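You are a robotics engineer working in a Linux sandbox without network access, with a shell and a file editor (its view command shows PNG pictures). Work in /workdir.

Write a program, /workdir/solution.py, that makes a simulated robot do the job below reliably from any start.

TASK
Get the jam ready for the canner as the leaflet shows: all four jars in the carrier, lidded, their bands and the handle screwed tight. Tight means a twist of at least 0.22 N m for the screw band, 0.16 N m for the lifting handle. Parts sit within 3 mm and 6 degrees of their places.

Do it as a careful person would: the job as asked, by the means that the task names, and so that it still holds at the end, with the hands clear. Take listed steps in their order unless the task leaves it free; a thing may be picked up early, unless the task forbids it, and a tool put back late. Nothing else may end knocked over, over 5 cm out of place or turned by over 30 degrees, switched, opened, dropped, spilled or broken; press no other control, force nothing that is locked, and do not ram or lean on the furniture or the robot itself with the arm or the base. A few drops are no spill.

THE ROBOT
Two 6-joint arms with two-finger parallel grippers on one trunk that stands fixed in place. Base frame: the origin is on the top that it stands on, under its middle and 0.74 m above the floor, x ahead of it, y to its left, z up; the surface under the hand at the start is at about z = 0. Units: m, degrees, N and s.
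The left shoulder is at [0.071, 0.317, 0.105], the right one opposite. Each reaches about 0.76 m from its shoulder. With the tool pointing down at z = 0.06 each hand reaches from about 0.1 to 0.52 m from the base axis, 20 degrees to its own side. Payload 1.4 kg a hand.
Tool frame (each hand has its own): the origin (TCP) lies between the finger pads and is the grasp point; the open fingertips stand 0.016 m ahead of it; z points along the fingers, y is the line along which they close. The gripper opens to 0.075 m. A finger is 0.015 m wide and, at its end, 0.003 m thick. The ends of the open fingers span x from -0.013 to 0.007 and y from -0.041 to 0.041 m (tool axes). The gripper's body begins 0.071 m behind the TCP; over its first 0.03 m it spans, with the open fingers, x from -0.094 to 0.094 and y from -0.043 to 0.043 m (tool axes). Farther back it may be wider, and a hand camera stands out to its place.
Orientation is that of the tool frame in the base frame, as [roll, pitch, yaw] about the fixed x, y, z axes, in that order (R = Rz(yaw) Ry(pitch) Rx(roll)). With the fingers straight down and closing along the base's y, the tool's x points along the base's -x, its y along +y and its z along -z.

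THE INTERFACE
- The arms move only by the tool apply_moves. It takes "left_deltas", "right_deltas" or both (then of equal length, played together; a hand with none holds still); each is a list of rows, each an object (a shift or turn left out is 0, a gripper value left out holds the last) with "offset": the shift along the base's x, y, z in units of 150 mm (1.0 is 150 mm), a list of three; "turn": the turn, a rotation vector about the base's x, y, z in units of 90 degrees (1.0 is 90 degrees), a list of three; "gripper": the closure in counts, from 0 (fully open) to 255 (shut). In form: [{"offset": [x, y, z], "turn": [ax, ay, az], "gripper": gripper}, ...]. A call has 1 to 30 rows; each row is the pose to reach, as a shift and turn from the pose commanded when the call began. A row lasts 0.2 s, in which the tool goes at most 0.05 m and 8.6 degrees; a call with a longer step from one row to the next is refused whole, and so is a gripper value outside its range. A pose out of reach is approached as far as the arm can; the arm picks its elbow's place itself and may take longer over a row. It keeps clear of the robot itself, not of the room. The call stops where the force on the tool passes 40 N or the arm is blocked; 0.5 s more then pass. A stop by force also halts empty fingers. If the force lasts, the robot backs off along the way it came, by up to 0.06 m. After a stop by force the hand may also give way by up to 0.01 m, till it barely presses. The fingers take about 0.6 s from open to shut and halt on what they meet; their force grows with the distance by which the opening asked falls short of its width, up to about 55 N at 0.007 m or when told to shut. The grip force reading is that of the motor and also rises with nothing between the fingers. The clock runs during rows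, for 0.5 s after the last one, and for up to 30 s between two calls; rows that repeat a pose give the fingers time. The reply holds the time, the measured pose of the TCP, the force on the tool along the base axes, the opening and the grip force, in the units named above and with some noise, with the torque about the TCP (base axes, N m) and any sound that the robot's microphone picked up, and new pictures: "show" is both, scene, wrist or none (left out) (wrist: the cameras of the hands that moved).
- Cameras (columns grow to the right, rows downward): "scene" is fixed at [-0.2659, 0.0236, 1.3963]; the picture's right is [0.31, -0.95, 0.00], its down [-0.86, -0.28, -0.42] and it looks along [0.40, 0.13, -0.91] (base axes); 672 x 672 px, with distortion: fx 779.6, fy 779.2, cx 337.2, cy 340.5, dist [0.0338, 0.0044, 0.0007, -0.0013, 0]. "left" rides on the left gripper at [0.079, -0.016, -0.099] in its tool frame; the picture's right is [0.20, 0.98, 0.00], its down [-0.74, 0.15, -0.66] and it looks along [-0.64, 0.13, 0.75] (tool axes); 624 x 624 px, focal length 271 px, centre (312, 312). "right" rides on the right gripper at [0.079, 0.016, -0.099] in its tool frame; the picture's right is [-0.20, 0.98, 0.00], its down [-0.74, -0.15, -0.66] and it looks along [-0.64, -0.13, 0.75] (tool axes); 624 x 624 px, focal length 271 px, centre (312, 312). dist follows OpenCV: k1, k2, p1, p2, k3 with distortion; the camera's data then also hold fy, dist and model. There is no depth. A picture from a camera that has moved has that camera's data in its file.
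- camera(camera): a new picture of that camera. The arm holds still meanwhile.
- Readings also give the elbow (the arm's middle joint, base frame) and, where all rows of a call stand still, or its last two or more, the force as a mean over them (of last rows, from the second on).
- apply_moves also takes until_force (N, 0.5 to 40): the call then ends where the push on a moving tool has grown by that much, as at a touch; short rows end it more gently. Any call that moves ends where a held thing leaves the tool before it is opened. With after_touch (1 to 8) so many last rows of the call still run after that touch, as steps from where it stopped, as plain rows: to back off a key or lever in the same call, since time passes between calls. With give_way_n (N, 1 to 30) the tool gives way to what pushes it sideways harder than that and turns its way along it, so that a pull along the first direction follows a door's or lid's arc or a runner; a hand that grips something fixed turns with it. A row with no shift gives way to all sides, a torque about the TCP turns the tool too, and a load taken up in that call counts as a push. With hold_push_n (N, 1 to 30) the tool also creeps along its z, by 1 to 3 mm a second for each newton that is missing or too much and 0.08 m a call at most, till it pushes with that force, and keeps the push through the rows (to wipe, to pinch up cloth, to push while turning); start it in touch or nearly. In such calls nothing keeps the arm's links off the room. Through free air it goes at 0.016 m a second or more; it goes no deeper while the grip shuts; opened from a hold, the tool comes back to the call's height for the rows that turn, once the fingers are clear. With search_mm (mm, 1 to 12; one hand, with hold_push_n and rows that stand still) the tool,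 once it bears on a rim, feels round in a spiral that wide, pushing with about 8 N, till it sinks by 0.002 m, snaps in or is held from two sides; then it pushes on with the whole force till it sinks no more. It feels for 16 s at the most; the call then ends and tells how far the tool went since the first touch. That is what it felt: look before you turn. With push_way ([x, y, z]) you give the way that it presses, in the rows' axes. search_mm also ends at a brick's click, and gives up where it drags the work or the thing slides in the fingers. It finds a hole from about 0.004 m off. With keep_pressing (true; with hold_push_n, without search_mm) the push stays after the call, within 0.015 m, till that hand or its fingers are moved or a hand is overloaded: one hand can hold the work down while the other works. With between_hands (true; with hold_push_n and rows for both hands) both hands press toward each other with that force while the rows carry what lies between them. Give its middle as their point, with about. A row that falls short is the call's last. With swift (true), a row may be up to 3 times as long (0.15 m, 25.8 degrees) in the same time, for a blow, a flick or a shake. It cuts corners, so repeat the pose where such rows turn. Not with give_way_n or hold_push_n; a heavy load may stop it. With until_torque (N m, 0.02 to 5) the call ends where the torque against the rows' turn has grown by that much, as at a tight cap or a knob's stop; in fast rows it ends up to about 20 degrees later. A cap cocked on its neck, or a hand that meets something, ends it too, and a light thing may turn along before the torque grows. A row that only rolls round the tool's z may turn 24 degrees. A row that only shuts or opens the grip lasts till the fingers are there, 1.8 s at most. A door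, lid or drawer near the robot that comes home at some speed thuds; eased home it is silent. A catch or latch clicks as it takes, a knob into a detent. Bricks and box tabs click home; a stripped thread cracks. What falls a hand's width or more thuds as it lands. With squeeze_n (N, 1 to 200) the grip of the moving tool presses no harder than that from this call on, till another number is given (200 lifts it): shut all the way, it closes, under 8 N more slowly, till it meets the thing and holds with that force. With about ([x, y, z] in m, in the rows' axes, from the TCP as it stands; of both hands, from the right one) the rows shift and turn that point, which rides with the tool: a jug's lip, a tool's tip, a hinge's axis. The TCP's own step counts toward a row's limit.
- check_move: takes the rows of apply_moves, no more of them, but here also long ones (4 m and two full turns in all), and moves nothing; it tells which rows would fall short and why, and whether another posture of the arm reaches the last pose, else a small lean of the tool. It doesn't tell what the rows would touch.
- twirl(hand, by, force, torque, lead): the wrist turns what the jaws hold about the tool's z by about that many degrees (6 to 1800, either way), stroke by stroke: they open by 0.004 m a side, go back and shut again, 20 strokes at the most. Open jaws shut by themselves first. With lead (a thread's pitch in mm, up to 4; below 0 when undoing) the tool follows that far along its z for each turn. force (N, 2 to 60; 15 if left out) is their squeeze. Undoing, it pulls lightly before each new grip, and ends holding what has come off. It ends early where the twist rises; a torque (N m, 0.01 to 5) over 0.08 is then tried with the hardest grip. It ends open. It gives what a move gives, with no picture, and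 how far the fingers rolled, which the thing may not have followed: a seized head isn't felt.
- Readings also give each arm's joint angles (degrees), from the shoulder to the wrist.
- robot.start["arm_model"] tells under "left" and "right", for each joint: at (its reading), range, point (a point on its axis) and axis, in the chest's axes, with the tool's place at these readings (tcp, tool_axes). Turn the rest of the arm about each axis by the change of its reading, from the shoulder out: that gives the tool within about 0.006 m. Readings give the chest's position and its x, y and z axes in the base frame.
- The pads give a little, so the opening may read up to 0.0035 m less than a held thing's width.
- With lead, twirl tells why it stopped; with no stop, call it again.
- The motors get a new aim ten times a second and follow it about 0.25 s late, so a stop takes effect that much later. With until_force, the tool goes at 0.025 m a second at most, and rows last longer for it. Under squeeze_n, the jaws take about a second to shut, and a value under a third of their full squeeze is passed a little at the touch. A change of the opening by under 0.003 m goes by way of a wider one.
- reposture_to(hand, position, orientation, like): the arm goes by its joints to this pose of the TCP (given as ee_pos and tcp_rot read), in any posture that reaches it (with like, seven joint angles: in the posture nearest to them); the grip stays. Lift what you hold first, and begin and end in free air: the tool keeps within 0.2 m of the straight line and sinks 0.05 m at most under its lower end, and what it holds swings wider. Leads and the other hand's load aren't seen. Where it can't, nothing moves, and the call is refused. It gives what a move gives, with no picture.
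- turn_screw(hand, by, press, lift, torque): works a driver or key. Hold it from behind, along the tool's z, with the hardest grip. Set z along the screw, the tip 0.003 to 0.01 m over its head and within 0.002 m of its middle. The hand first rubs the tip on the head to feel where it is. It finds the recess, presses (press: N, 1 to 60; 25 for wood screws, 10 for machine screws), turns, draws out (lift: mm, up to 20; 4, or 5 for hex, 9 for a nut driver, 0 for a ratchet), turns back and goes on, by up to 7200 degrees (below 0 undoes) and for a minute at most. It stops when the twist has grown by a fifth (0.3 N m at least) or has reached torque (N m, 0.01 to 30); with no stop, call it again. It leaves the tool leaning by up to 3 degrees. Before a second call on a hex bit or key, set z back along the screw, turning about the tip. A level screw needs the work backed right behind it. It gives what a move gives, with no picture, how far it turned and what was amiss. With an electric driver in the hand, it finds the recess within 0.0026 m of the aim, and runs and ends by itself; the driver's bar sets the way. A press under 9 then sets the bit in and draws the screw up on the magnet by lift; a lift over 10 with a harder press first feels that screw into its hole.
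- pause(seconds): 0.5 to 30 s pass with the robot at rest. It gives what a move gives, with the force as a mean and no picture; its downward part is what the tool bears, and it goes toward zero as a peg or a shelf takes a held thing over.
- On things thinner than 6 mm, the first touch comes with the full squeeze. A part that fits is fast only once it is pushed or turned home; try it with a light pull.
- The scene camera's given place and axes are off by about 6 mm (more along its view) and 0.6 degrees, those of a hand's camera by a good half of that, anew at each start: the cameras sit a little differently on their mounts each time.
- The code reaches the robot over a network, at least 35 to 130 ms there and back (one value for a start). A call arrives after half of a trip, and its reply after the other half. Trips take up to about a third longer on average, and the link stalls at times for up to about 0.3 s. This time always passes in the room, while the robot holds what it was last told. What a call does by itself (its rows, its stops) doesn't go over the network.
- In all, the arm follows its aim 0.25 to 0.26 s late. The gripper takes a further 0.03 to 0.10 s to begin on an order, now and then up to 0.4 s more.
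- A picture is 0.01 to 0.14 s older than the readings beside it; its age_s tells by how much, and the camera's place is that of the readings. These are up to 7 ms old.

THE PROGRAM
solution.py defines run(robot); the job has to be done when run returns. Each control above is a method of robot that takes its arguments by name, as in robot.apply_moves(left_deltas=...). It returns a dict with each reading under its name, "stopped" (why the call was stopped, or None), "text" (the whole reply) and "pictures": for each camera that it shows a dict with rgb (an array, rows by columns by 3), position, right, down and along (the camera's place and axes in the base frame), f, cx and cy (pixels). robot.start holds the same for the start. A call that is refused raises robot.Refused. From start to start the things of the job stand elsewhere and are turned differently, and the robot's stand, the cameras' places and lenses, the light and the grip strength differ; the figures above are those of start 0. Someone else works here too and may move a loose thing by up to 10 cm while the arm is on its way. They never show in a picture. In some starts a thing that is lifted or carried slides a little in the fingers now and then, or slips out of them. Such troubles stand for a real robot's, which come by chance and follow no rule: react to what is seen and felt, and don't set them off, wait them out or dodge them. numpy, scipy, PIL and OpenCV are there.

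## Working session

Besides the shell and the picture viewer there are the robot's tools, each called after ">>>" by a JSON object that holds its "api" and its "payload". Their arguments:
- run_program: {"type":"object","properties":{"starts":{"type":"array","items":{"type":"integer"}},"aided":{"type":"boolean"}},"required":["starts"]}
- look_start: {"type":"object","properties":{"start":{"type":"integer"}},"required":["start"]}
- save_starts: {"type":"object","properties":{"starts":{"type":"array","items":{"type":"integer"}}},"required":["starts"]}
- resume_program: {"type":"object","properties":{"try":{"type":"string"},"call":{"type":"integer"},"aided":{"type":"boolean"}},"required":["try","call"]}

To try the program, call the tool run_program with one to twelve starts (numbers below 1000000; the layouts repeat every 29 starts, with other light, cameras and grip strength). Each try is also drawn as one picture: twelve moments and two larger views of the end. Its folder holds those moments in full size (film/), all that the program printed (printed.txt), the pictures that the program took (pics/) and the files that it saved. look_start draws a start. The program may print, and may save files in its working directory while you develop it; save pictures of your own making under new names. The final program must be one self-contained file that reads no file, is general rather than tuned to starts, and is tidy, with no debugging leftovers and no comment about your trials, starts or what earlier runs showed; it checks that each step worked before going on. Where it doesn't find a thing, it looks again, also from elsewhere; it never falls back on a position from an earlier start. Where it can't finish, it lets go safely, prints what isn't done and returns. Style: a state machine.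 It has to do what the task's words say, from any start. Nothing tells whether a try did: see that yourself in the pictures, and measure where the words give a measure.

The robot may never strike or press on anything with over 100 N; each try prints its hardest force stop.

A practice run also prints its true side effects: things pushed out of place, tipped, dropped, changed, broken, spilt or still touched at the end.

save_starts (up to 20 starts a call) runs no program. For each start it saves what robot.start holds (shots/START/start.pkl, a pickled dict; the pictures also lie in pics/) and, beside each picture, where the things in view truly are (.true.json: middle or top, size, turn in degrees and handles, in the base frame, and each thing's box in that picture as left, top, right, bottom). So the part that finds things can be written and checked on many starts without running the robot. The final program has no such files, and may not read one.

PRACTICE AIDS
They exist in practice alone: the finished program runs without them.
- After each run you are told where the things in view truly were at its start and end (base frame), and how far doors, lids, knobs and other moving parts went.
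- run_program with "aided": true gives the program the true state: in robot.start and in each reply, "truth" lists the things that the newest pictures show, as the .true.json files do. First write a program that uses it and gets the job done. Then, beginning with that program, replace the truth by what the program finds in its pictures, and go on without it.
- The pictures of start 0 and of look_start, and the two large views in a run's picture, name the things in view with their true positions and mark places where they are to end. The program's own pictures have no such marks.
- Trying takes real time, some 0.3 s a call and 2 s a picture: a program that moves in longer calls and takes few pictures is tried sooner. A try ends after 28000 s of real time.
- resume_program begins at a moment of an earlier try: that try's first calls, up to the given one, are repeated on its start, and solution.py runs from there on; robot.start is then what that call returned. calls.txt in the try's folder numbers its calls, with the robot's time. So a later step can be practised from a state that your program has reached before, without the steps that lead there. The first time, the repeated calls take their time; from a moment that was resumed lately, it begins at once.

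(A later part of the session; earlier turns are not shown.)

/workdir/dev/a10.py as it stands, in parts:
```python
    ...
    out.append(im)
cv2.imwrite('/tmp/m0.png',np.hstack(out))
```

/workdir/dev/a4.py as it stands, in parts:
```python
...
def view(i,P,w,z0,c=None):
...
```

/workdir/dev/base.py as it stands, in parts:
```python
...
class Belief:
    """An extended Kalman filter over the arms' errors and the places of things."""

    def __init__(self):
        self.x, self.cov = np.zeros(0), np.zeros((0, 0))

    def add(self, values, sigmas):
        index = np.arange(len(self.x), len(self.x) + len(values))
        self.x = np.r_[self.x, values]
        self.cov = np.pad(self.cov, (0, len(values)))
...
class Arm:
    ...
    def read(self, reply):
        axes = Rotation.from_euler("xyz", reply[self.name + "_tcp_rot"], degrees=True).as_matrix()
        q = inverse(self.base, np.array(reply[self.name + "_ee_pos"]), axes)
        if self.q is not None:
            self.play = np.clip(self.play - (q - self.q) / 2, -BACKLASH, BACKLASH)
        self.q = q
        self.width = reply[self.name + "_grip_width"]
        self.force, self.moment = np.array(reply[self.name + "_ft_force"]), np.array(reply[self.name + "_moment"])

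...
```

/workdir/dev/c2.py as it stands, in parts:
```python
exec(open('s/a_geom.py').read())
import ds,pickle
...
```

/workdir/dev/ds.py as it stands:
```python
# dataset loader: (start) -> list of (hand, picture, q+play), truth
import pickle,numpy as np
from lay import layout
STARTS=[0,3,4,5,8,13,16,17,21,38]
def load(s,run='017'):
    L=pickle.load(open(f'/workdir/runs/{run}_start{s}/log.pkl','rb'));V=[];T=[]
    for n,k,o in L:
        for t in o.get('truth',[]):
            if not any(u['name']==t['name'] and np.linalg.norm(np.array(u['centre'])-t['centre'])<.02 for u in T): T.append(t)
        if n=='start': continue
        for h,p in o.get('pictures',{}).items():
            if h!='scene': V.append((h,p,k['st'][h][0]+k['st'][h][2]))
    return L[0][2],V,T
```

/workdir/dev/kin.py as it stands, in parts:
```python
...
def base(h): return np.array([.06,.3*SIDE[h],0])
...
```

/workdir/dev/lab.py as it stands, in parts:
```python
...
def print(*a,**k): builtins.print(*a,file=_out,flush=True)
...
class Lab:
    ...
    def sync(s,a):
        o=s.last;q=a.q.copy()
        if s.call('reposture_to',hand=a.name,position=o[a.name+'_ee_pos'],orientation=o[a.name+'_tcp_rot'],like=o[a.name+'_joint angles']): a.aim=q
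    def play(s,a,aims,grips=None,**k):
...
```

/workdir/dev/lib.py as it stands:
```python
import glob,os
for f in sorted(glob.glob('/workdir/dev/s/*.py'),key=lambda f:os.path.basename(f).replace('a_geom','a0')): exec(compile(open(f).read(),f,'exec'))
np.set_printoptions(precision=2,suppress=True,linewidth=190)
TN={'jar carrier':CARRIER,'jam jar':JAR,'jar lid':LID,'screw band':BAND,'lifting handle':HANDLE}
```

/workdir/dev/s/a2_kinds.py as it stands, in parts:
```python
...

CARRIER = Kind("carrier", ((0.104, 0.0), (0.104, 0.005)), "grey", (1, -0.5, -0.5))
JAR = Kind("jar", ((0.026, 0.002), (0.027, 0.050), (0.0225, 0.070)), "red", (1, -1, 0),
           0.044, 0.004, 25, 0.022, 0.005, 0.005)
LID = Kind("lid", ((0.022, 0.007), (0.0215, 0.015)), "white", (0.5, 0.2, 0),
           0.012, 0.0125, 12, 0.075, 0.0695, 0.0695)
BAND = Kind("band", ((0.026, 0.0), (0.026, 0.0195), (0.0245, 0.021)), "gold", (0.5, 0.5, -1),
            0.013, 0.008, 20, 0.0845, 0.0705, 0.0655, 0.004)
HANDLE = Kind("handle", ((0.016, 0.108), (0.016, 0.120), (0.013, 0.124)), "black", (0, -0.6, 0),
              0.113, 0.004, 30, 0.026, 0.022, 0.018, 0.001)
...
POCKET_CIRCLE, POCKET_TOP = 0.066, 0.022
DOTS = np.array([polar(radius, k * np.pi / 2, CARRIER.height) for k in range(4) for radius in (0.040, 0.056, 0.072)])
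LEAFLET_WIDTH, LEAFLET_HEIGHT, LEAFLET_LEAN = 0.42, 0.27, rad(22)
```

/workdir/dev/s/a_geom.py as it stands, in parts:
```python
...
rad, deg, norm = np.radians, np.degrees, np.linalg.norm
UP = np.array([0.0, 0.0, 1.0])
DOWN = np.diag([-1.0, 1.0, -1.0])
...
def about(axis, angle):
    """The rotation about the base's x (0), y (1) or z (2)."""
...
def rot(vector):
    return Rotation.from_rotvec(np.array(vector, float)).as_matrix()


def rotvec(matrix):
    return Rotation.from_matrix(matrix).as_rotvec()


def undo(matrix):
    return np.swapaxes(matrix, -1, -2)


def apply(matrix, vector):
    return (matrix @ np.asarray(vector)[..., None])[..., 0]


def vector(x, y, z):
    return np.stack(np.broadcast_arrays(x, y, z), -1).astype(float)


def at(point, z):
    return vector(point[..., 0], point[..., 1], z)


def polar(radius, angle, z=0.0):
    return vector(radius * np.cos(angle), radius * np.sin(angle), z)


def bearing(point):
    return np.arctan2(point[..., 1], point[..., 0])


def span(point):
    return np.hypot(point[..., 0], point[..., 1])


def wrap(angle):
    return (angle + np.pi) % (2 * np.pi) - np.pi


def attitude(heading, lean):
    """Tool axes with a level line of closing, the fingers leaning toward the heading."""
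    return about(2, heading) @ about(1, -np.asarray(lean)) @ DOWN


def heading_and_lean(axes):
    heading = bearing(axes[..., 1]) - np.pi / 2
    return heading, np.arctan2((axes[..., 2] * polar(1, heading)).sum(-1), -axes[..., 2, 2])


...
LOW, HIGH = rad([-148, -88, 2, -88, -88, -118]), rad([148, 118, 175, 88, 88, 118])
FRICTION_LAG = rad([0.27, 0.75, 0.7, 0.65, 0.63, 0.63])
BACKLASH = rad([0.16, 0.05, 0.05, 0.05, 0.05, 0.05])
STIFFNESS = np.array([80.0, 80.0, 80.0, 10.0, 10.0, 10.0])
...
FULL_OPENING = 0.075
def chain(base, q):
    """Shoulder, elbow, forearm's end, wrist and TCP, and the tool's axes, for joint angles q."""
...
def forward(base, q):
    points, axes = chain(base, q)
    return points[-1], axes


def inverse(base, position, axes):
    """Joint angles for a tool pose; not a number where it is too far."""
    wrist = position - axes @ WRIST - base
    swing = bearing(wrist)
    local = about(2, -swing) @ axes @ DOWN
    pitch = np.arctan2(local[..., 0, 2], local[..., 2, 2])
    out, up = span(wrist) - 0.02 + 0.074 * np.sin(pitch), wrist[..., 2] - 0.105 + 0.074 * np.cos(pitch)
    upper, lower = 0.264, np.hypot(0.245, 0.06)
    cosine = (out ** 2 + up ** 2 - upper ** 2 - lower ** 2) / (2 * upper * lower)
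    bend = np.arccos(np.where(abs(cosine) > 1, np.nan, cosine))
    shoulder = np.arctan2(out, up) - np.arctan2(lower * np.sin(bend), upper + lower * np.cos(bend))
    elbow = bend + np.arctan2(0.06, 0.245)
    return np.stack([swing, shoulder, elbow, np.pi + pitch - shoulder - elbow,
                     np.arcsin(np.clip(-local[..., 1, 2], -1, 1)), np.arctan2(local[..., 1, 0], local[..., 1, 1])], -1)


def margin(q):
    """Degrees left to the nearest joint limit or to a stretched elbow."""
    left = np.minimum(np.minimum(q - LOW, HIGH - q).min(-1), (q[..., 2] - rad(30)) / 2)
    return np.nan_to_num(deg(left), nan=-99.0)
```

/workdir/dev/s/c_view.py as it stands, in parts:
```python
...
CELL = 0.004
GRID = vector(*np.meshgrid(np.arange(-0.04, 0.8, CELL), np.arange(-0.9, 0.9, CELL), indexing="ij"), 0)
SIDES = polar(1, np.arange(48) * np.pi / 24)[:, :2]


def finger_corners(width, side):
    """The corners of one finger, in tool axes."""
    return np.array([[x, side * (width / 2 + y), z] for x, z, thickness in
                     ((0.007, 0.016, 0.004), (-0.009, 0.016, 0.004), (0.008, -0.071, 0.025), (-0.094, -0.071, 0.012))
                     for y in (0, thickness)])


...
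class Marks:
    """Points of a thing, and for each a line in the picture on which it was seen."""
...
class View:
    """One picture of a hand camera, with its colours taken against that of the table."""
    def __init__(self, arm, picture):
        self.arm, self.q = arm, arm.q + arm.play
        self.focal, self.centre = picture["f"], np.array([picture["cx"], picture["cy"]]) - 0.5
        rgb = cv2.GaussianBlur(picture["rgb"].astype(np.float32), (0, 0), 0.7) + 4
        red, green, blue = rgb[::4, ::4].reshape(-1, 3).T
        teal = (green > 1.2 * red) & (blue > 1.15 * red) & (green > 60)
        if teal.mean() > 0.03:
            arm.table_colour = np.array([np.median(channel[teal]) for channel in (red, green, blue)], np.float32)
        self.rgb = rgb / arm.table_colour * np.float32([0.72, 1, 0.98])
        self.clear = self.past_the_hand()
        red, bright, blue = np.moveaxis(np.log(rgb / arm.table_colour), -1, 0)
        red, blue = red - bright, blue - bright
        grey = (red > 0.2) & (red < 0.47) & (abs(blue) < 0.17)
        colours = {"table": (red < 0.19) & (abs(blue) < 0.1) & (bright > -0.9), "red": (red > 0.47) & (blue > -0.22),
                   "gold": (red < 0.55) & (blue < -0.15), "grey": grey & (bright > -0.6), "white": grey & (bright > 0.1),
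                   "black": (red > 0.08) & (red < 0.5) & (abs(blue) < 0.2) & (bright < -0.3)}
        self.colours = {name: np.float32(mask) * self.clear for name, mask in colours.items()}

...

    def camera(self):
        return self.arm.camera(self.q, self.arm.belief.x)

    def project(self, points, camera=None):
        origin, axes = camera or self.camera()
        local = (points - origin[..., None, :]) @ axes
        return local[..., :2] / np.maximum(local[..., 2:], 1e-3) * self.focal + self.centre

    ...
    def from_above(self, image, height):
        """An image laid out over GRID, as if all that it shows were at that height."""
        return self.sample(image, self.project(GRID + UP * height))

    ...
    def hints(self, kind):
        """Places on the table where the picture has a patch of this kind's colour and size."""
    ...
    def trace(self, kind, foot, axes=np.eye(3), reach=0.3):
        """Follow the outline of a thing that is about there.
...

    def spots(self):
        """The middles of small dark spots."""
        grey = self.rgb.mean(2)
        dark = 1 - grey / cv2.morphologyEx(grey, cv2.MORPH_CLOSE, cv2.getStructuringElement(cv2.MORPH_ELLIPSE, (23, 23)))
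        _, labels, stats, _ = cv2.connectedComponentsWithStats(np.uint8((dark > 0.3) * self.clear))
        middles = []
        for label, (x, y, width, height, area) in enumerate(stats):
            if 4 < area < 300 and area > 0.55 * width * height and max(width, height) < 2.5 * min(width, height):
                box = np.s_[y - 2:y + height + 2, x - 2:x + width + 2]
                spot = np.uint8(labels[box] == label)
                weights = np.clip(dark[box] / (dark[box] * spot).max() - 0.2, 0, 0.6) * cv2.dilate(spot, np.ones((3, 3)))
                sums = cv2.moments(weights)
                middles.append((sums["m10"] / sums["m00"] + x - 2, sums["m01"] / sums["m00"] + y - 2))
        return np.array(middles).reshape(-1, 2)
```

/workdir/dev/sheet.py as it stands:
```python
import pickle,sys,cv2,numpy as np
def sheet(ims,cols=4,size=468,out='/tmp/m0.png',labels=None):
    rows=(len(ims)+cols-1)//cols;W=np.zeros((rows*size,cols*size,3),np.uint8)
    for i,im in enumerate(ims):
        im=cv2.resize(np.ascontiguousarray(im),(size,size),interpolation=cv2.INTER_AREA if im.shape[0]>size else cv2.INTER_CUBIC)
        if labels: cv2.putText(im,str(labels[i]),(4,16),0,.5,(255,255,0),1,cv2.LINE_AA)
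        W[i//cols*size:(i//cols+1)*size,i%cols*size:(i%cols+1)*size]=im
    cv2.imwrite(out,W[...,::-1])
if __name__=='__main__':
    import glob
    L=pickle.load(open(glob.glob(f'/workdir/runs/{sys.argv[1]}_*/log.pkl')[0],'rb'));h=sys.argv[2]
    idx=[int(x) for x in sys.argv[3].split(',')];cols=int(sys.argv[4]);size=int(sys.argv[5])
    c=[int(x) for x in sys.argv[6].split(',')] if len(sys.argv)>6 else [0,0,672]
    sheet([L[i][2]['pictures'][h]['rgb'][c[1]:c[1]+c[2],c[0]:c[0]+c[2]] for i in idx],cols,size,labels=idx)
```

```bash
cd /workdir/dev
python - <<'E'
p='s/a2_kinds.py';t=open(p).read()
t=t.replace('((0.104, 0.0), (0.104, 0.005))','((0.1045, 0.0017), (0.1045, 0.0037))').replace('((0.022, 0.007), (0.0215, 0.015))','((0.022, 0.0078), (0.022, 0.0142))')
t=t.replace('((0.026, 0.002), (0.027, 0.050), (0.0225, 0.070))','((0.0258, 0.002), (0.0267, 0.050), (0.0225, 0.070))').replace('((0.026, 0.0), (0.026, 0.0195), (0.0245, 0.021))','((0.0255, 0.0), (0.0258, 0.0195), (0.0245, 0.021))')
t=t.replace('polar(radius, k * np.pi / 2, CARRIER.height)','polar(radius, k * np.pi / 2, 0.005)')
open(p,'w').write(t)
p='s/a_geom.py';t=open(p).read();t=t.replace('rad(30)) / 2','rad(22)) / 2');open(p,'w').write(t)
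E
cat > s/b_arm.py <<'E'
class Trouble(Exception):
    """A step didn't work."""


class Belief:
    """An extended Kalman filter over the arms' errors and the places of things."""

    def __init__(self):
        self.x, self.cov = np.zeros(0), np.zeros((0, 0))

    def add(self, values, sigmas):
        index = np.arange(len(self.x), len(self.x) + len(values))
        self.x = np.r_[self.x, values]
        self.cov = np.pad(self.cov, (0, len(values)))
        self.reset(index, values, sigmas)
        return index

    def reset(self, index, values, sigmas):
        self.x[index] = values
        self.cov[index, :] = self.cov[:, index] = 0
        self.loosen(index, sigmas)

    def loosen(self, index, sigmas):
        self.cov[index, index] += np.square(sigmas)

    def update(self, index, residual, gate=np.inf):
        """Fit residual(states), scaled to unit noise, unless that takes a step of over `gate` sigmas."""
        x, probes = self.x, np.vstack([np.zeros(len(self.x)), 1e-6 * np.eye(len(self.x))[index]])
        for _ in range(4):
            r = residual(x + probes)
            jac = (r[1:] - r[0]).T / 1e-6
            cross = self.cov[:, index] @ jac.T
            weight = np.linalg.inv(jac @ cross[index] + np.eye(len(jac)))
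            pull = weight @ (jac @ (x - self.x)[index] - r[0])
            x = self.x + cross @ pull
        if not pull @ jac @ (x - self.x)[index] <= gate ** 2:
            return False
        cov = self.cov - cross @ weight @ cross.T
        self.x, self.cov = x, (cov + cov.T) / 2
        return True


class Arm:
    """One arm: where it truly is, given its readings and their estimated errors, and how to move it."""

    def __init__(self, robot, name, belief):
        self.robot, self.name, self.belief = robot, name, belief
        self.side = 1 if name == "left" else -1
        self.base = np.array([0.06, 0.3 * self.side, 0.0])
        self.home = inverse(self.base, np.array([0.398, 0.295 * self.side, 0.12]), DOWN)
        self.q, self.slack, self.wrench = None, np.zeros(6), np.zeros(6)
        self.read(robot.start)
        self.aim, self.table_colour = self.q, np.float32([100, 139, 134])
        position, axes = forward(self.base, self.q)
        picture = robot.start["pictures"][name]
        self.mount = (axes.T @ (picture["position"] - position),
                      axes.T @ np.array([picture["right"], picture["down"], picture["along"]]).T)
        # Joint offsets, a shift of the whole arm, and the camera's shift and turn on its mount.
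        self.errors = belief.add(np.zeros(15), np.r_[rad([0.6, 0.6, 0.8, 2.5, 2.5, 4]), [0.003] * 6, rad([0.35] * 3)])
        # What these leave unexplained in the newest picture: a shift and a turn of the hand.
        self.jitter = belief.add(np.zeros(6), np.zeros(6))

    def read(self, reply):
        self.reading = {"position": reply[self.name + "_ee_pos"], "orientation": reply[self.name + "_tcp_rot"],
                        "like": reply[self.name + "_joint angles"]}
        axes = Rotation.from_euler("xyz", self.reading["orientation"], degrees=True).as_matrix()
        q = inverse(self.base, np.array(self.reading["position"]), axes)
        if self.q is not None:
            self.slack = np.clip(self.slack - (q - self.q) / 2, -BACKLASH, BACKLASH)
        self.q = q
        self.width = reply[self.name + "_grip_width"]
        self.force, self.moment = np.array(reply[self.name + "_ft_force"]), np.array(reply[self.name + "_moment"])
        return reply

    def shift(self, errors):
        return errors[..., 6:9] + forward(self.base, self.home)[0] - forward(self.base, self.home + errors[..., :6])[0]

    def pose(self, q=None, x=None):
        errors = (self.belief.x if x is None else x)[..., self.errors]
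        position, axes = forward(self.base, (self.q + self.slack if q is None else q) + errors[..., :6])
        return position + self.shift(errors), axes

    def joints(self, position, axes):
        errors = self.belief.x[self.errors]
        return inverse(self.base, position - self.shift(errors), axes) - errors[:6]

    def jacobian(self, q):
        position, axes = self.pose(q + 1e-5 * np.vstack([np.zeros(6), np.eye(6)]))
        return np.c_[position[1:] - position[0], rotvec(axes[1:] @ axes[0].T)].T / 1e-5

    def strain(self, q, wrench):
        """How far beyond q the soft joints must aim for the tool to exert that force and torque."""
        return self.jacobian(q).T @ wrench / STIFFNESS if wrench.any() else np.zeros(6)

    def play(self, aims, show="none", gripper=None, **options):
        """Send joint aims as rows of tool poses."""
        aims = np.clip(aims, LOW, HIGH)
        for first in range(0, len(aims), 22):
            part, (start, axes) = aims[first:first + 22], forward(self.base, self.aim)
            rows = [{"offset": ((p - start) / 0.15).tolist(), "turn": (rotvec(turn @ axes.T) / rad(90)).tolist()}
                    for p, turn in zip(*forward(self.base, part))]
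            if gripper is not None:
                rows[0]["gripper"] = gripper
            reply = self.read(self.robot.apply_moves(**{self.name + "_deltas": rows}, **options,
                                                     show=show if first + 22 >= len(aims) else "none"))
            self.aim = part[-1]
            if reply["stopped"]:
                self.relax()
                raise Trouble(f"the {self.name} arm was stopped: {reply['stopped']}")
        return reply

    def relax(self):
        """Make the pose that the arm is in its aim."""
        self.aim, self.wrench = self.q, np.zeros(6)
        self.read(self.robot.reposture_to(hand=self.name, **self.reading))

    def follow(self, path, wrench=None, hold=2, **options):
        """Go along joint angles, leading each joint by its friction and blending over to a new wrench."""
        if margin(path).min() < -1:
            raise Trouble(f"out of the {self.name} arm's reach")
        wrench = self.wrench if wrench is None else np.asarray(wrench, float)
        way = np.clip((self.aim - self.q - self.strain(self.q, self.wrench)) / FRICTION_LAG, -1, 1)
        aims, last = [self.aim], self.q + self.slack
        for q, part in zip(path, np.arange(1, len(path) + 1) / len(path)):
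            moved = abs(q - last) > rad(0.12)
            way, last = np.where(moved, np.sign(q - last), way), np.where(moved, q, last)
            aim = q + self.strain(q, self.wrench + part * (wrench - self.wrench)) + way * (FRICTION_LAG + BACKLASH)
            positions, axes = forward(self.base, np.array([aims[-1], aim]))
            count = int(max(norm(positions[1] - positions[0]) / 0.045, norm(rotvec(axes[1] @ axes[0].T)) / rad(7.8))) + 1
            aims.extend(np.linspace(aims[-1], aim, count + 1)[1:])
        self.wrench = wrench
        return self.play(aims[1:] + aims[-1:] * hold, **options)

    def line(self, position, axes, step=0.015, rows=1, **options):
        start, turn = self.pose()
        twist = rotvec(axes @ turn.T)
        count = max(int(max(norm(position - start) / step, norm(twist) / rad(6))) + 1, rows)
        parts = np.arange(1, count + 1)[:, None] / count
        return self.follow(self.joints(start + parts * (position - start), rot(parts * twist) @ turn), **options)

    def settle(self, position, axes, within):
        """Nudge as few joints as will do till the tool is at this pose; sticking ones get a harder nudge."""
        nudge = rad([0.46, 1.05, 0.8, 0.7, 0.65, 0.65])
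        scale = 1 / np.r_[within, rad([1.0, 1.0, 4.0])]
        for _ in range(6):
            now, turn = self.pose()
            error = np.r_[position - now, rotvec(axes @ turn.T)] * scale
            if (abs(error) < [1, 1, 1, 1.5, 1.5, 1.5]).all():
                return
            before, jac = self.q, self.jacobian(self.q) * scale[:, None]
            scatter = ((jac * rad([0.15, 0.3, 0.35, 0.2, 0.13, 0.15])) ** 2).sum(0)
            choices = np.array(list(product((False, True), repeat=6))[1:])
            steps = np.linalg.pinv(jac * choices[:, None]) @ error
            best = (((steps @ jac.T - error) ** 2).sum(1) + choices @ scatter).argmin()
            free = self.q + self.strain(self.q, self.wrench)
            aim = np.where(choices[best], free + self.slack + steps[best] + np.sign(steps[best]) * nudge,
                           (free + self.aim) / 2)
            self.play([self.aim + part * (aim - self.aim) for part in (0.5, 0.8, 1, 1)])
            nudge = nudge + rad(0.2) * (choices[best] & (abs(self.q - before) < 0.3 * abs(steps[best])))

    def open(self, width=FULL_OPENING):
        self.play([self.aim], gripper=round(255 * (1 - width / FULL_OPENING)))

    def shut(self, squeeze):
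        self.play([self.aim], gripper=255, squeeze_n=squeeze)


E
python - <<'E'
p='s/c_view.py';t=open(p).read()
t=t.replace('''        self.arm, self.q = arm, arm.q + arm.play
''','''        self.arm, self.q = arm, arm.q + arm.slack
        arm.belief.reset(arm.jitter, np.zeros(6), [0.0004] * 3 + [0.0015] * 3)
''')
t=t.replace('''    def camera(self):
        return self.arm.camera(self.q, self.arm.belief.x)
''','''    def tool(self, x):
        position, axes = self.arm.pose(self.q, x)
        return position + x[..., self.arm.jitter[:3]], rot(x[..., self.arm.jitter[3:]]) @ axes

    def camera(self, x=None):
        x = self.arm.belief.x if x is None else x
        (position, axes), errors, (offset, turn) = self.tool(x), x[..., self.arm.errors], self.arm.mount
        return position + apply(axes, offset + errors[..., 9:12]), axes @ rot(errors[..., 12:15]) @ turn
''')
t=t.replace('''    def spots(self):''','''    def misses(self, marks, foot, axes, camera, spread):
        """How far the marks of a thing at this pose lie off their lines; its outline seems wider by `spread` pixels."""
        pixels = self.project(foot[..., None, :] + marks.points @ undo(axes), camera)
        return ((pixels * marks.normals).sum(-1) + spread * marks.on_outline - marks.offsets) / marks.noise

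    def measure(self, kind, foot):
        """How far a thing is shifted and tilted from standing at that place, or None if it isn't seen."""
        traced = self.trace(kind, foot)
        if traced is None or len(traced[0].points) < 20:
            return None
        fit, camera, middle = Belief(), self.camera(), UP * kind.grip_height
        index = fit.add(np.zeros(7), np.r_[[0.005] * 3, rad([5, 5, 0]), EDGE_SPREAD])
        fit.update(index, lambda x: self.misses(traced[0], foot + middle + x[:, :3] - rot(x[:, 3:6]) @ middle,
                                                rot(x[:, 3:6]), camera, x[:, 6:]))
        return fit.x[:3], norm(fit.x[3:5])

    def spots(self):''')
t=t.replace('''SIDES = polar(1, np.arange(48) * np.pi / 24)[:, :2]
''','''SIDES = polar(1, np.arange(48) * np.pi / 24)[:, :2]
EDGE_SPREAD = 0.35
''')
open(p,'w').write(t)
E
cat > s/d_world.py <<'E'
# ---------------------------------------------------------------- what stands where

@dataclass(eq=False)
class Thing:
    """A loose part on the table."""
    kind: Kind
    index: np.ndarray
    clearest: float = 0.0
    seen_in: View = None


class World:
    """The map of the table, kept up to date from the pictures."""

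    def __init__(self, robot):
        self.belief = Belief()
        self.arms = [Arm(robot, name, self.belief) for name in ("left", "right")]
        self.carrier = self.belief.add(np.zeros(3), [1.0, 1.0, 1.0])   # x, y and turn
        self.grip = self.belief.add(np.zeros(6), np.zeros(6))          # the held part's place and turn in the hand
        self.spread = self.belief.add([0.0], [0.0])
        self.carrier_seen_in = self.dots_seen_in = self.held = self.leaflet = None
        self.loose, self.seated = [], {kind: set() for kind in PARTS}
        self.bare, self.paper = np.zeros(GRID.shape[:2], bool), np.zeros(GRID.shape[:2], bool)

    def foot(self, thing):
        return at(self.belief.x[thing.index], 0)

    def centre(self):
        return at(self.belief.x[self.carrier], 0)

    def seat(self, kind, number):
        """The point on the table under a part's place on the carrier."""
        turn = self.belief.x[self.carrier[2]] + (2 * number + 1) * np.pi / 4
        return self.centre() + polar(0 if kind is HANDLE else POCKET_CIRCLE, turn)

    def empty_seats(self, kind):
        return [number for number in range(1 if kind is HANDLE else 4) if number not in self.seated[kind]]

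    def fit(self, view, marks, index, pose):
        """Take in the marks of a thing whose pose(states) rests on the states at index."""
        self.belief.reset(self.spread, 0.0, EDGE_SPREAD)
        return self.belief.update(np.r_[view.arm.errors, view.arm.jitter, self.spread, index],
                                  lambda x: view.misses(marks, *pose(x), view.camera(x), x[:, self.spread]), gate=5)

    def fit_standing(self, view, marks, index):
        return self.fit(view, marks, index, lambda x: (at(x[:, index], 0), np.eye(3)))

    def find_carrier(self, view):
        known = [self.centre()] if self.carrier_seen_in else []
        traces = [(*traced, foot) for foot in known + list(view.hints(CARRIER)) if (traced := view.trace(CARRIER, foot))]
        if not traces:
            return
        marks, share, foot = max(traces, key=lambda trace: trace[1])
        if not (known and share > 0.25 and self.fit_standing(view, marks, self.carrier[:2])):
            if share < 0.5:
                return
            self.belief.reset(self.carrier, np.r_[foot[:2], self.belief.x[self.carrier[2]]], [0.05, 0.05, 1.0])
            self.fit_standing(view, marks, self.carrier[:2])
        self.carrier_seen_in = view
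        self.find_dots(view)

    def find_dots(self, view):
        spots, turn = view.spots(), self.belief.x[self.carrier[2]]
        if len(spots) < 2:
            return
        changes = rad(np.arange(-45, 45, 0.5))
        pixels = view.project(self.centre() + DOTS @ undo(about(2, turn + changes)))
        gaps = norm(pixels[:, :, None] - spots, axis=-1)
        best = (np.clip(1 - gaps.min(-1) / 3, 0, 1).sum(1) + 1.5 * (abs(changes) < rad(2))).argmax()
        found, nearest = gaps[best].min(-1) < 2.5, gaps[best].argmin(-1)
        unsure = abs(changes[best]) > rad(2) or self.belief.cov[self.carrier[2], self.carrier[2]] > rad(5) ** 2
        if found.sum() < (5 if unsure else 2):
            return
        if unsure:
            self.belief.reset(self.carrier[2:], turn + changes[best], rad(3))
        marks = Marks(np.repeat(DOTS[found], 2, 0), np.tile(np.eye(2), (found.sum(), 1)),
                      spots[nearest[found]].ravel(), 0.3, False)
        if self.fit(view, marks, self.carrier, lambda x: (at(x[:, self.carrier], 0), about(2, x[:, self.carrier[2]]))):
            self.dots_seen_in = view

    def find_parts(self, view, kind):
        known, taken = [thing for thing in self.loose if thing.kind is kind], []
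        places = [foot for foot in [*map(self.foot, known), *view.hints(kind)]
                  if norm(foot - view.camera()[0]) < 0.5 and span(foot - self.centre()) > CARRIER.radius
                  and min(span(foot), *(span(foot - arm.base) for arm in self.arms)) > 0.07]
        traces = [(*traced, foot) for foot in places if (traced := view.trace(kind, foot))]
        for marks, share, foot in sorted(traces, key=lambda trace: -trace[1]):
            if share < 0.42 or any(span(foot - other) < 0.04 for other in taken):
                continue
            taken.append(foot)
            thing = next((thing for thing in known if span(self.foot(thing) - foot) < 0.04), None)
            if thing is None or not self.fit_standing(view, marks, thing.index):
                index = self.belief.add(foot[:2], [0.03, 0.03]) if share > 0.55 else None
                if index is None or not self.fit_standing(view, marks, index):
                    continue
                if thing is None:
                    thing = Thing(kind, index)
                    self.loose.append(thing)
                thing.index = index
            thing.clearest, thing.seen_in = max(thing.clearest, share), view

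    def map_table(self, view):
        """Note the parts in view, drop those whose place is seen empty, and note where the table is bare."""
        for kind in PARTS:
            self.find_parts(view, kind)
        origin, table = view.camera()[0], view.colours["table"]
        self.loose = [thing for thing in self.loose if thing.seen_in is view or norm(self.foot(thing) - origin) > 0.45
                      or view.share(table, self.foot(thing) + UP * thing.kind.grip_height, 0.7 * thing.kind.radius) < 0.8]
        near = norm(GRID - origin, axis=-1) < 0.55
        self.bare |= near & (view.from_above(table, 0) > 0.9)
        self.paper |= near & (view.from_above(view.colours["grey"], 0) > 0.9)

    def find_leaflet(self):
        """Fit the leaflet's lower edge: paper behind it, bare table before it and at both ends."""
        signs = np.float32(self.paper & ~self.bare) - self.bare
        offsets = CELL * vector(*np.meshgrid(np.arange(-30, 31), np.arange(-66, 67), indexing="ij"), 0)
        best = 0.3
        for turn in rad(np.arange(-25, 26, 2.5)):
            depth, along, _ = np.moveaxis(offsets @ about(2, turn), -1, 0)
            strip = (abs(depth) < 0.025) & (abs(along) < LEAFLET_WIDTH / 2 + 0.04)
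            pattern = np.float32(strip * np.where((depth > 0) & (abs(along) < LEAFLET_WIDTH / 2), 1, -1))
            score = cv2.filter2D(signs, -1, pattern, borderType=cv2.BORDER_CONSTANT) / strip.sum() * (GRID[..., 0] > 0.35)
            if score.max() > best:
                best, self.leaflet = score.max(), (GRID.reshape(-1, 3)[score.argmax()], turn)

    def take(self, arm, thing):
        """The arm's jaws have closed on this part."""
        position, axes = arm.pose()
        point = axes.T @ (self.foot(thing) + UP * thing.kind.grip_height - position) * [1, 0, 1]
        self.belief.reset(self.grip, np.r_[point, 0, heading_and_lean(axes)[1], 0],
                          np.r_[0.0012, 0.0003, 0.0012, rad([0.2, 0.4, 0])])
        self.held = thing.kind
        self.loose.remove(thing)

    def in_hand(self, x=None):
        """The held part's foot and axes in the tool's frame."""
        grip = (self.belief.x if x is None else x)[..., self.grip]
        axes = about(0, grip[..., 3]) @ DOWN @ about(1, grip[..., 4])
        return grip[..., :3] - axes[..., 2] * self.held.grip_height, axes

    def carried(self, position, axes, x=None):
        foot, turn = self.in_hand(x)
        return position + apply(axes, foot), axes @ turn

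    def find_held(self, view):
        """See how the held part sits in the hand; if not as thought, it has slid."""
        for slide, reach in ((0.0004, 0.1), (0.005, 0.35)):
            self.belief.loosen(self.grip, [slide, 0, slide, 0, 15 * slide, 0])
            traced = view.trace(self.held, *self.carried(*view.tool(self.belief.x)), reach)
            if traced and len(traced[0].points) >= 18 and self.fit(view, traced[0], self.grip,
                                                                   lambda x: self.carried(*view.tool(x), x)):
                return True
        return False

    def posts(self, but=None):
        """What stands about, save at one place, as upright cylinders: x, y, radius and height."""
        posts = [(*self.foot(thing)[:2], thing.kind.radius, thing.kind.height) for thing in self.loose]
        posts += [(*self.seat(kind, number)[:2], kind.radius, kind.home + kind.height)
                  for kind in PARTS for number in self.seated[kind]]
        posts = [post for post in posts if but is None or span(np.array(post[:2]) - but[:2]) > 0.01]
        return np.array(posts + [(0, 0, 0.065, 1), (*self.centre()[:2], CARRIER.radius, POCKET_TOP)])


E
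cat > s/e_plan.py <<'E'
# ---------------------------------------------------------------- planning

LEANS, ROLLS = rad([0, 8, 15, 22, 29, 35]), rad(np.arange(-110, 111, 10))
JAW_GAP = 0.014     # by how much the jaws open beyond a part to let go of it


@dataclass
class Errand:
    """One part's way from the table to its seat, or to a spot where it can be fetched better."""
    arm: Arm
    thing: Thing
    lean: float
    pick_heading: float
    place_heading: float
    seat: int = None
    spot: np.ndarray = None
    stroke: tuple = None    # the headings between which the hand can turn the part, clockwise
    attempts: int = 0


def grip_pose(kind, foot, heading, lean):
    axes = attitude(heading, lean)
    return foot + UP * kind.grip_height - axes[..., 2] * kind.pad, axes


def clear_of(kind):
    """The rise from gripping a part till the fingertips are just over it."""
    return kind.height - kind.grip_height + 0.016 - kind.pad + 0.01


def stance_of(arm, position, axes):
    """A pose as its radius and bearing from the arm's base, its height, its roll from that bearing and its lean."""
    heading, lean = heading_and_lean(axes)
    offset = position - arm.base
    return np.array([span(offset), bearing(offset), position[2], wrap(heading - bearing(offset)), lean])


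def pose_of(arm, stance):
    radius, angle, height, roll, lean = np.moveaxis(np.asarray(stance), -1, 0)
    return arm.base + polar(radius, angle, height), attitude(angle + roll, lean)


def hand_balls(arm, width, load=None):
    """The hand, and the part that it holds as (kind, foot, axes), as balls in tool axes: x, y, z and radius."""
    balls = [(0.079, -0.016 * arm.side, -0.099, 0.02), (0.045, 0, -0.105, 0.02), (-0.044, 0, -0.14, 0.035)]
    balls += [(x, y, -0.086, 0.016) for x in (-0.08, -0.055, -0.03, -0.005, 0.02) for y in (-0.03, 0, 0.03)]
    for side, part in product((1, -1), np.linspace(0, 1, 6)):
        corners = finger_corners(width, side)
        back, back_outside, front, front_outside = corners[:4] + part * (corners[4:] - corners[:4])
        balls += [(*point, 0) for point in (back, back_outside, front, front_outside, (back_outside + front) / 2)]
    if load:
        kind, foot, axes = load
        points = np.vstack([polar(radius, np.arange(10) * np.pi / 5, height) for radius, height in kind.rings])
        balls += [(*point, 0) for point in foot + points @ axes.T]
        balls += [(*(foot + axes[:, 2] * height), 0.007) for height in np.linspace(0.007, kind.height - 0.007, 5)]
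    return np.array(balls)


def room(world, arm, position, axes, balls, posts):
    """For each pose, the least distance of the hand and arm from all else; negative if it can't be reached."""
    q = arm.joints(position, axes)
    shoulder, elbow, forearm, wrist, _ = chain(arm.base, np.nan_to_num(q))[0]
    links = [a + part * (b - a) for a, b in ((shoulder, elbow), (elbow, forearm), (forearm, wrist))
             for part in (0.25, 0.5, 0.75, 1)]
    hand = position[..., None, :] + balls[:, :3] @ undo(axes)
    points, radii = np.concatenate([hand, np.stack(links, -2)], -2), np.r_[balls[:, 3], [0.035] * len(links)]
    other = next(other for other in world.arms if other is not arm)
    gaps = np.full(points.shape[:-1], 1.0)
    for x, y, radius, height in [*posts, (*other.base[:2], 0.07, 1)]:
        gaps = np.minimum(gaps, np.maximum(np.hypot(points[..., 0] - x, points[..., 1] - y) - radius, points[..., 2] - height))
    if world.leaflet:
        depth, along, height = np.moveaxis((points - world.leaflet[0]) @ about(2, world.leaflet[1]), -1, 0)
        gaps = np.minimum(gaps, np.max([height * np.sin(LEAFLET_LEAN) - depth * np.cos(LEAFLET_LEAN),
                                        abs(along) - LEAFLET_WIDTH / 2, height - LEAFLET_HEIGHT], 0) - 0.008)
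    own = np.maximum(span(hand - arm.base) - 0.05, hand[..., 2] - 0.2) - balls[:, 3]
    return np.where(margin(q) > 3, np.minimum((gaps - radii).min(-1), own.min(-1)), -1.0)


def grip_costs(world, arm, kind, foot, rise):
    """The headings from which to grip a part standing there, and for each lean and heading how awkward that is."""
    headings = bearing(foot - arm.base) + ROLLS
    position, axes = grip_pose(kind, foot + UP * np.array([0, rise])[:, None, None, None], headings, LEANS[:, None])
    least = room(world, arm, position, axes, hand_balls(arm, FULL_OPENING), world.posts(but=foot)).min(0)
    strain = np.clip(1 - margin(arm.joints(position, axes)).min(0) / 12, 0, 1)
    costs = 4 * np.clip(1 - least / 0.02, 0, 1) ** 2 + 2 * strain + 0.3 * ROLLS ** 2 + 4 * (LEANS[:, None] - rad(15)) ** 2
    return headings, np.where(least > 0.004, costs, np.inf)


def widest_stroke(world, arm, kind, foot, lean):
    """The longest clockwise run of headings through which the hand can turn a part on its seat."""
    headings = bearing(foot - arm.base) + ROLLS[abs(ROLLS) < rad(95)][::-1]
    position, axes = grip_pose(kind, foot, headings, lean)
    balls = hand_balls(arm, 2 * kind.radius + JAW_GAP)
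    free = (room(world, arm, position, axes, balls, world.posts(but=foot)) > 0.008) & (margin(arm.joints(position, axes)) > 8)
    runs = [run[free[run]] for run in np.split(np.arange(len(free)), np.flatnonzero(~free))]
    run = max(runs, key=len)
    return (headings[run[0]], headings[run[-1]]) if len(run) > 6 else None


def raised(arm, stance, height):
    """The stance moved straight up to that height, or as far as the arm reaches."""
    stances = np.tile(stance, (16, 1))
    stances[:, 2] = np.linspace(stance[2], max(height, stance[2]), 16)
    reached = np.cumprod(margin(arm.joints(*pose_of(arm, stances[1:]))) > 4).sum()
    return stances[reached]


def route(world, arm, start, goal, load=None):
    """Poses from one stance to another: up, across and down, as low as is safe for a load; or None."""
    balls = hand_balls(arm, 2 * load[0].radius if load else FULL_OPENING, load)
    posts, best, cheapest = world.posts(), None, np.inf
    needed = np.clip(room(world, arm, *pose_of(arm, [start, goal]), balls, posts).min() - 0.002, -0.05, 0.006)
    lowest = max(start[2], goal[2], 0.045 + norm(load[1]) if load else 0.165)
    for height in lowest + np.array([0, 0.015, 0.03, 0.05, 0.075, 0.1]):
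        ends = [raised(arm, stance, height) for stance in (start, goal)]
        for radius in (None, 0.2, 0.28, 0.36):
            turns = [[radius, angle, height, roll, lean if load else max(lean, rad(22))] for _, angle, _, roll, lean in ends]
            stops = np.array([start, ends[0], *(turns if radius else []), ends[1], goal])
            stances = [start]
            for a, b in zip(stops, stops[1:]):
                change = b - a
                length = norm([change[0], change[1] * max(a[0], b[0]), change[2]])
                count = max(length / 0.024, norm([change[1] + change[3], change[4]]) / rad(6), abs(change[1]) / rad(5))
                if count > 0.05:
                    stances += [*np.linspace(a, b, int(count) + 2)[1:], b]
            positions, axes = pose_of(arm, stances + [goal])
            gaps = room(world, arm, positions, axes, balls, posts)[1:]
            steps = norm(np.diff(positions, axis=0), axis=1)
            cost = (steps * (1 + (np.clip(0.025 - gaps, 0, None) / 0.005) ** 2)).sum()
            if gaps.min() > needed and cost < cheapest:
                best, cheapest = (positions[1:], axes[1:]), cost
    return best


def options(world, arm, kind, source, target, onto_carrier):
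    """Ways for an arm to move a part between two feet: cost, lean, the two headings and the stroke."""
    picks, pick_costs = grip_costs(world, arm, kind, source, clear_of(kind))
    if np.isinf(pick_costs).all():
        return []
    rise = max(clear_of(kind), hover_rise(kind, onto_carrier))
    places, place_costs = grip_costs(world, arm, kind, target, rise)
    ways = []
    for lean, picking, placing in zip(LEANS, pick_costs, place_costs):
        cost, stroke = picking.min() + placing.min(), None
        if np.isfinite(cost) and onto_carrier and kind.pitch:
            stroke = widest_stroke(world, arm, kind, target, lean)
            cost += 3 / (stroke[0] - stroke[1]) if stroke else np.inf
        if np.isfinite(cost):
            ways.append((cost, lean, picks[picking.argmin()], places[placing.argmin()], stroke))
    return ways


def hover_rise(kind, onto_carrier):
    return 0.012 + (kind.entry - kind.rest if onto_carrier else 0)


def can_carry(world, errand, target):
    """Whether there is a route for the errand's load."""
    arm, kind, source = errand.arm, errand.thing.kind, world.foot(errand.thing)
    position, axes = grip_pose(kind, source, errand.pick_heading, errand.lean)
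    over = grip_pose(kind, target + UP * hover_rise(kind, errand.spot is None), errand.place_heading, errand.lean)
    loose, world.loose = world.loose, [thing for thing in world.loose if thing is not errand.thing]
    way = route(world, arm, stance_of(arm, position + UP * 0.015, axes), stance_of(arm, *over),
                (kind, axes.T @ (source - position), axes.T))
    world.loose = loose
    return way is not None


def plan_delivery(world, things):
    """The easiest errand that takes one of these parts to a seat, far seats first; or None."""
    errands = []
    for thing, arm in product(things, world.arms):
        for number in world.empty_seats(thing.kind):
            target = world.seat(thing.kind, number) + UP * thing.kind.rest
            for cost, *way, stroke in options(world, arm, thing.kind, world.foot(thing), target, True):
                cost += 3 * span(world.foot(thing) - target) - 20 * span(target - world.centre() * 0 - arm.base) * (thing.kind is JAR)
                errands.append((cost - 3 * thing.clearest, Errand(arm, thing, *way, seat=number, stroke=stroke), target))
    errands.sort(key=lambda entry: entry[0])
    return next((errand for _, errand, target in errands[:20] if can_carry(world, errand, target)), None)


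def free_spots(world, bases):
    """Spots of bare table with room around them, the handiest for arms at these bases first."""
    bare = cv2.distanceTransform(np.uint8(world.bare), cv2.DIST_L2, 3)[::5, ::5] * CELL
    spots = GRID[::5, ::5]
    gaps = np.min([bare] + [span(spots - [x, y, 0]) - radius for x, y, radius, _ in world.posts()], 0)
    costs = np.max([abs(span(spots - base) - 0.32) for base in bases], 0) + 2 * np.clip(0.08 - gaps, 0, None)
    usable = (gaps > 0.045) & (spots[..., 0] > 0.1)
    return spots[usable][np.argsort(costs[usable])]


def plan_relay(world, things):
    """An errand that sets one of these parts down where an arm can deliver it from; or None."""
    for spot in free_spots(world, [arm.base for arm in world.arms])[:40:2]:
        kind = things[0].kind
        if not any(options(world, arm, kind, spot, world.seat(kind, number) + UP * kind.rest, True)
                   for arm in world.arms for number in world.empty_seats(kind)):
            continue
        errands = [(cost + 3 * span(world.foot(thing) - spot) - 3 * thing.clearest, Errand(arm, thing, *way, spot=spot))
                   for thing, arm in product(things, world.arms)
                   for cost, *way, _ in options(world, arm, kind, world.foot(thing), spot, False)]
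        for _, errand in sorted(errands, key=lambda entry: entry[0])[:6]:
            if can_carry(world, errand, spot):
                return errand
    return None


E
cat > w1.py <<'E'
# offline replay of survey pictures through World
exec(open('lib.py').read())
import ds,pickle,sys,time,types
res={}
for s in ds.STARTS:
    st,V,T=ds.load(s);W=World(types.SimpleNamespace(start=st));A={a.name:a for a in W.arms};t0=time.time();log=''
    near=0 if [t for t in T if t['name']=='jar carrier'][0]['centre'][1]>0 else 9
    for i in [near+6,near+7,near+8,9-near+6,9-near+7,9-near+8]+[0,1,2,3,4,5,9,10,11,12,13,14]:
        h,p,q=V[i];a=A[h];a.q=q;W.belief.loosen(a.errors[6:9],[.0004]*3);v=View(a,p);W.find_carrier(v)
        log+='D' if W.dots_seen_in is v else 'c' if W.carrier_seen_in is v else '-'
        if i%9<6 or i%9==8: W.map_table(v)
    W.find_leaflet();E=[];miss=[];used=set()
    for t in T:
        k=TN.get(t['name'])
        if k is CARRIER: ce=(W.centre()[:2]-t['centre'][:2])*1e3;ye=(deg(W.belief.x[W.carrier[2]])-t['yaw']+45)%90-45
        elif k:
            c=[x for x in W.loose if x.kind is k and span(W.foot(x)-t['centre'])<.03]
            if c: E.append((W.foot(c[0])-t['centre'])[:2]*1e3);used.add(c[0])
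            else: miss.append((k.name,t['centre'][:2]))
    lf=[t for t in T if t['name']=='leaflet']
    print(s,log,'C err',ce,'%.1f'%ye,'things',np.sort(norm(E,axis=1))[[len(E)//2,-2,-1]],'miss',miss,'extra',[(x.kind.name,W.foot(x)[:2],x.clearest) for x in W.loose if x not in used],'leaf',W.leaflet and (W.leaflet[0][:2],deg(W.leaflet[1]).round()),lf and (lf[0]['centre'][:2],lf[0]['yaw']+90),'%.0fs'%(time.time()-t0))
    res[s]=np.dstack([W.paper&~W.bare,W.bare,W.bare*0])[::-1,::-1].astype(np.uint8)*200
cv2.imwrite('/tmp/m0.png',np.vstack([np.hstack([res[s] for s in ds.STARTS[i:i+4]]) for i in(0,4)]))
E
python w1.py
```

```text
0 DDDDDD--DDDD----Dc C err [0.76 0.32] -0.7 things [2.21 2.66 4.8 ] miss [('lid', [0.178, -0.282])] extra [] leaf (array([0.58, 0.3 ]), np.float64(0.0)) ([0.673, 0.294], 1.0) 4s
3 DDDDDD--DD-D----Dc C err [-1.86  1.19] -0.1 things [2.23 3.3  7.29] miss [] extra [] leaf (array([0.59, 0.11]), np.float64(-2.0)) ([0.683, 0.121], -3.0) 5s
4 DDDDDD--D--D----Dc C err [ 0.45 -0.01] -0.1 things [2.17 4.31 4.5 ] miss [('band', [0.164, -0.315])] extra [] leaf (array([0.49, 0.25]), np.float64(7.0)) ([0.584, 0.252], 6.0) 5s
5 -DDDDD--D-Dc--D-Dc C err [-0.21  0.21] 0.0 things [1.99 3.32 3.33] miss [('handle', [0.26, 0.375])] extra [] leaf (array([0.59, 0.14]), np.float64(0.0)) ([0.68, 0.146], 3.0) 5s
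8 DDD-DD--DD-D----DD C err [1.32 0.59] 0.1 things [2.7  3.73 6.16] miss [('lid', [0.154, 0.009])] extra [] leaf (array([0.58, 0.29]), np.float64(-7.0)) ([0.678, 0.28], -8.0) 5s
13 DDDDDD-cDD-D----cc C err [3.64 3.32] -1.0 things [ 6.22 10.94 11.67] miss [] extra [] leaf (array([0.62, 0.25]), np.float64(2.0)) ([0.71, 0.271], 4.0) 4s
16 DDDDDD----DD--D-DD C err [ 0.04 -1.11] -0.3 things [3.14 4.81 5.14] miss [] extra [] leaf (array([ 0.45, -0.09]), np.float64(2.0)) ([0.541, -0.076], 3.0) 4s
17 DDDDDD-----D----DD C err [ 2.27 -2.41] -0.5 things [3.62 5.06 7.41] miss [] extra [('jar', array([0.44, 0.11]), np.float64(0.6041666666666666))] leaf (array([ 0.54, -0.11]), np.float64(5.0)) ([0.63, -0.097], 6.0) 4s
21 DDDcDD--DD-D----cc C err [-0.42  0.95] -0.8 things [3.34 5.08 5.43] miss [] extra [] leaf (array([0.58, 0.08]), np.float64(2.0)) ([0.677, 0.083], 3.0) 5s
38 -DDDDD----Dc-----D C err [2.99 5.3 ] 3.3 things [10.55 19.52 20.58] miss [] extra [] leaf (array([ 0.6 , -0.25]), np.float64(2.0)) ([0.684, -0.244], 4.0) 5s
```

```bash
cd /workdir/dev; cat > w2.py <<'E'
exec(open('lib.py').read())
import ds,pickle,sys,time,types
from sheet import sheet
s=int(sys.argv[1]);st,V,T=ds.load(s);W=World(types.SimpleNamespace(start=st));A={a.name:a for a in W.arms};ims=[];labs=[]
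c=[t for t in T if t['name']=='jar carrier'][0];near=0 if c['centre'][1]>0 else 9
f0=W.fit;drawn=[]
def fit(view,marks,index,pose):
    ok=f0(view,marks,index,pose);foot,ax=pose(W.belief.x[None]);U=view.project(foot[0]+marks.points@undo(np.reshape(ax,(3,3))))
    r=marks.offsets-(U*marks.normals).sum(1);drawn.append((U+marks.normals*r[:,None],ok,marks.on_outline,r.std()));return ok
W.fit=fit
for i in [near+6,near+7,near+8,9-near+6,9-near+7,9-near+8]+[0,1,2,3,4,5,9,10,11,12,13,14]:
    h,p,q=V[i];a=A[h];a.q=q;W.belief.loosen(a.errors[6:9],[.0004]*3);v=View(a,p);drawn.clear();W.find_carrier(v);n=len(drawn)
    if i%9<6 or i%9==8: W.map_table(v)
    im=p['rgb'].copy()
    for U,ok,o,_ in drawn:
        for x in U: cv2.circle(im,tuple(np.int32(x+.5).tolist()),1,((255,255,0) if o else (255,0,255)) if ok else (255,0,0),-1)
    e=W.belief.x[a.errors]
    print(i,h[0],[(len(U),ok,float(round(r,2))) for U,ok,o,r in drawn[:n]],(W.centre()[:2]-c['centre'][:2])*1e3,'%.1f'%((deg(W.belief.x[W.carrier[2]])-c['yaw']+45)%90-45),deg(e[:6]),e[6:12]*1e3,deg(e[12:]))
    ims.append(im[:400,:]);labs.append(i)
idx=[int(x) for x in sys.argv[2].split(',')]
cv2.imwrite('/tmp/m0.png',np.vstack([np.hstack([ims[labs.index(i)] for i in idx[k:k+3]]) for k in range(0,len(idx),3)])[...,::-1])
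E
python w2.py 38 15,16,17,6,7,8
```

```text
15 r [] [-228.  172.] -4.0 [0. 0. 0. 0. 0. 0.] [0. 0. 0. 0. 0. 0.] [0. 0. 0.]
16 r [(42, True, 0.19), (24, True, 0.1)] [8.   4.16] 3.1 [-0.17  0.01  0.01  0.34 -0.24  3.98] [-0.04  0.01 -0.07  1.88 -4.32  0.65] [0.3  0.15 0.16]
17 r [(43, True, 0.18), (24, True, 0.14)] [-0.39  2.68] 5.8 [ 0.06 -0.25 -0.21  0.65  0.57  6.07] [-0.11  0.07  0.55  1.44  0.59 -1.62] [ 0.16  0.26 -0.  ]
6 l [(35, True, 0.23), (24, True, 0.15)] [0.91 3.31] 0.9 [-0.11  0.42  0.29  3.2  -0.07 -3.32] [-1.01 -0.21 -1.91  2.62  3.73  0.3 ] [-0.37  0.26 -0.15]
7 l [(45, True, 0.22), (24, True, 0.19)] [0.39 1.83] 0.7 [-0.26  0.55  0.42  3.74  0.14 -3.19] [-0.61  0.67 -3.24 -0.95  1.31 -0.68] [-0.26 -0.43 -0.  ]
8 l [(37, True, 0.28), (24, True, 0.14)] [0.65 1.39] 0.4 [-0.43  0.61  0.63  3.54  0.54 -3.35] [-1.14  1.03 -3.4  -2.19  2.01 -1.38] [ 0.04 -0.22 -0.04]
0 l [] [0.65 1.39] 0.4 [-0.43  0.61  0.63  3.54  0.54 -3.35] [-1.14  1.03 -3.4  -2.19  2.01 -1.38] [ 0.04 -0.22 -0.04]
1 l [] [0.65 1.39] 0.4 [-0.43  0.61  0.63  3.54  0.54 -3.35] [-1.14  1.03 -3.4  -2.19  2.01 -1.38] [ 0.04 -0.22 -0.04]
2 l [] [ 1.19 -2.15] -0.2 [ 0.15  1.4   0.26  3.14  0.32 -4.49] [-1.46  3.25 -2.75 -1.04  2.01 -1.33] [ 0.08 -0.39 -0.  ]
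3 l [] [ 1.19 -2.15] -0.2 [ 0.15  1.4   0.26  3.14  0.32 -4.49] [-1.46  3.25 -2.75 -1.04  2.01 -1.33] [ 0.08 -0.39 -0.  ]
4 l [(43, True, 0.25), (24, True, 0.39)] [ 1.17 -1.59] -0.0 [ 0.08  1.27  0.06  3.4   0.41 -4.26] [-2.94  2.09 -2.4  -1.05  1.89 -1.7 ] [ 0.09 -0.39 -0.  ]
5 l [(20, True, 0.16)] [ 1.48 -1.05] -0.0 [ 0.15  0.99  0.22  3.5   0.27 -4.31] [-2.36  2.   -2.67 -1.73  2.04 -2.25] [ 0.1  -0.28 -0.01]
9 r [] [ 0.96 -0.38] -0.1 [ 0.08  0.07 -0.58  0.83 -0.03  4.21] [ 0.96 -2.17 -0.45  1.79  0.54 -1.44] [0.14 0.21 0.03]
10 r [] [ 1.05 -0.2 ] -0.1 [ 0.07  0.13 -0.56  0.75 -0.02  4.24] [ 0.99 -2.32 -0.7   1.76  0.52 -1.24] [0.14 0.21 0.03]
11 r [(22, False, 5.39)] [ 0.64 -0.74] -0.1 [ 0.22 -0.08 -0.65  0.94 -0.14  4.03] [ 0.79 -1.7  -0.08  2.01  0.78 -1.82] [0.2  0.16 0.03]
12 r [] [ 0.59 -0.66] -0.1 [ 0.22 -0.02 -0.69  0.94 -0.15  4.01] [ 0.8  -1.69 -0.31  2.    0.77 -1.78] [0.2  0.16 0.04]
13 r [] [-0.12 -0.51] -0.3 [ 0.57  0.25 -0.64  0.62 -0.25  3.64] [ 0.29 -1.04 -1.04  2.06  0.78 -1.05] [0.18 0.13 0.05]
14 r [(43, False, 9.51), (43, True, 0.44), (24, True, 0.2)] [2.99 5.3 ] 3.3 [ 0.81  0.29 -0.66  0.72 -0.57  3.13] [ 0.7  -0.15 -0.92  1.64  0.95 -1.48] [0.22 0.24 0.05]
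```

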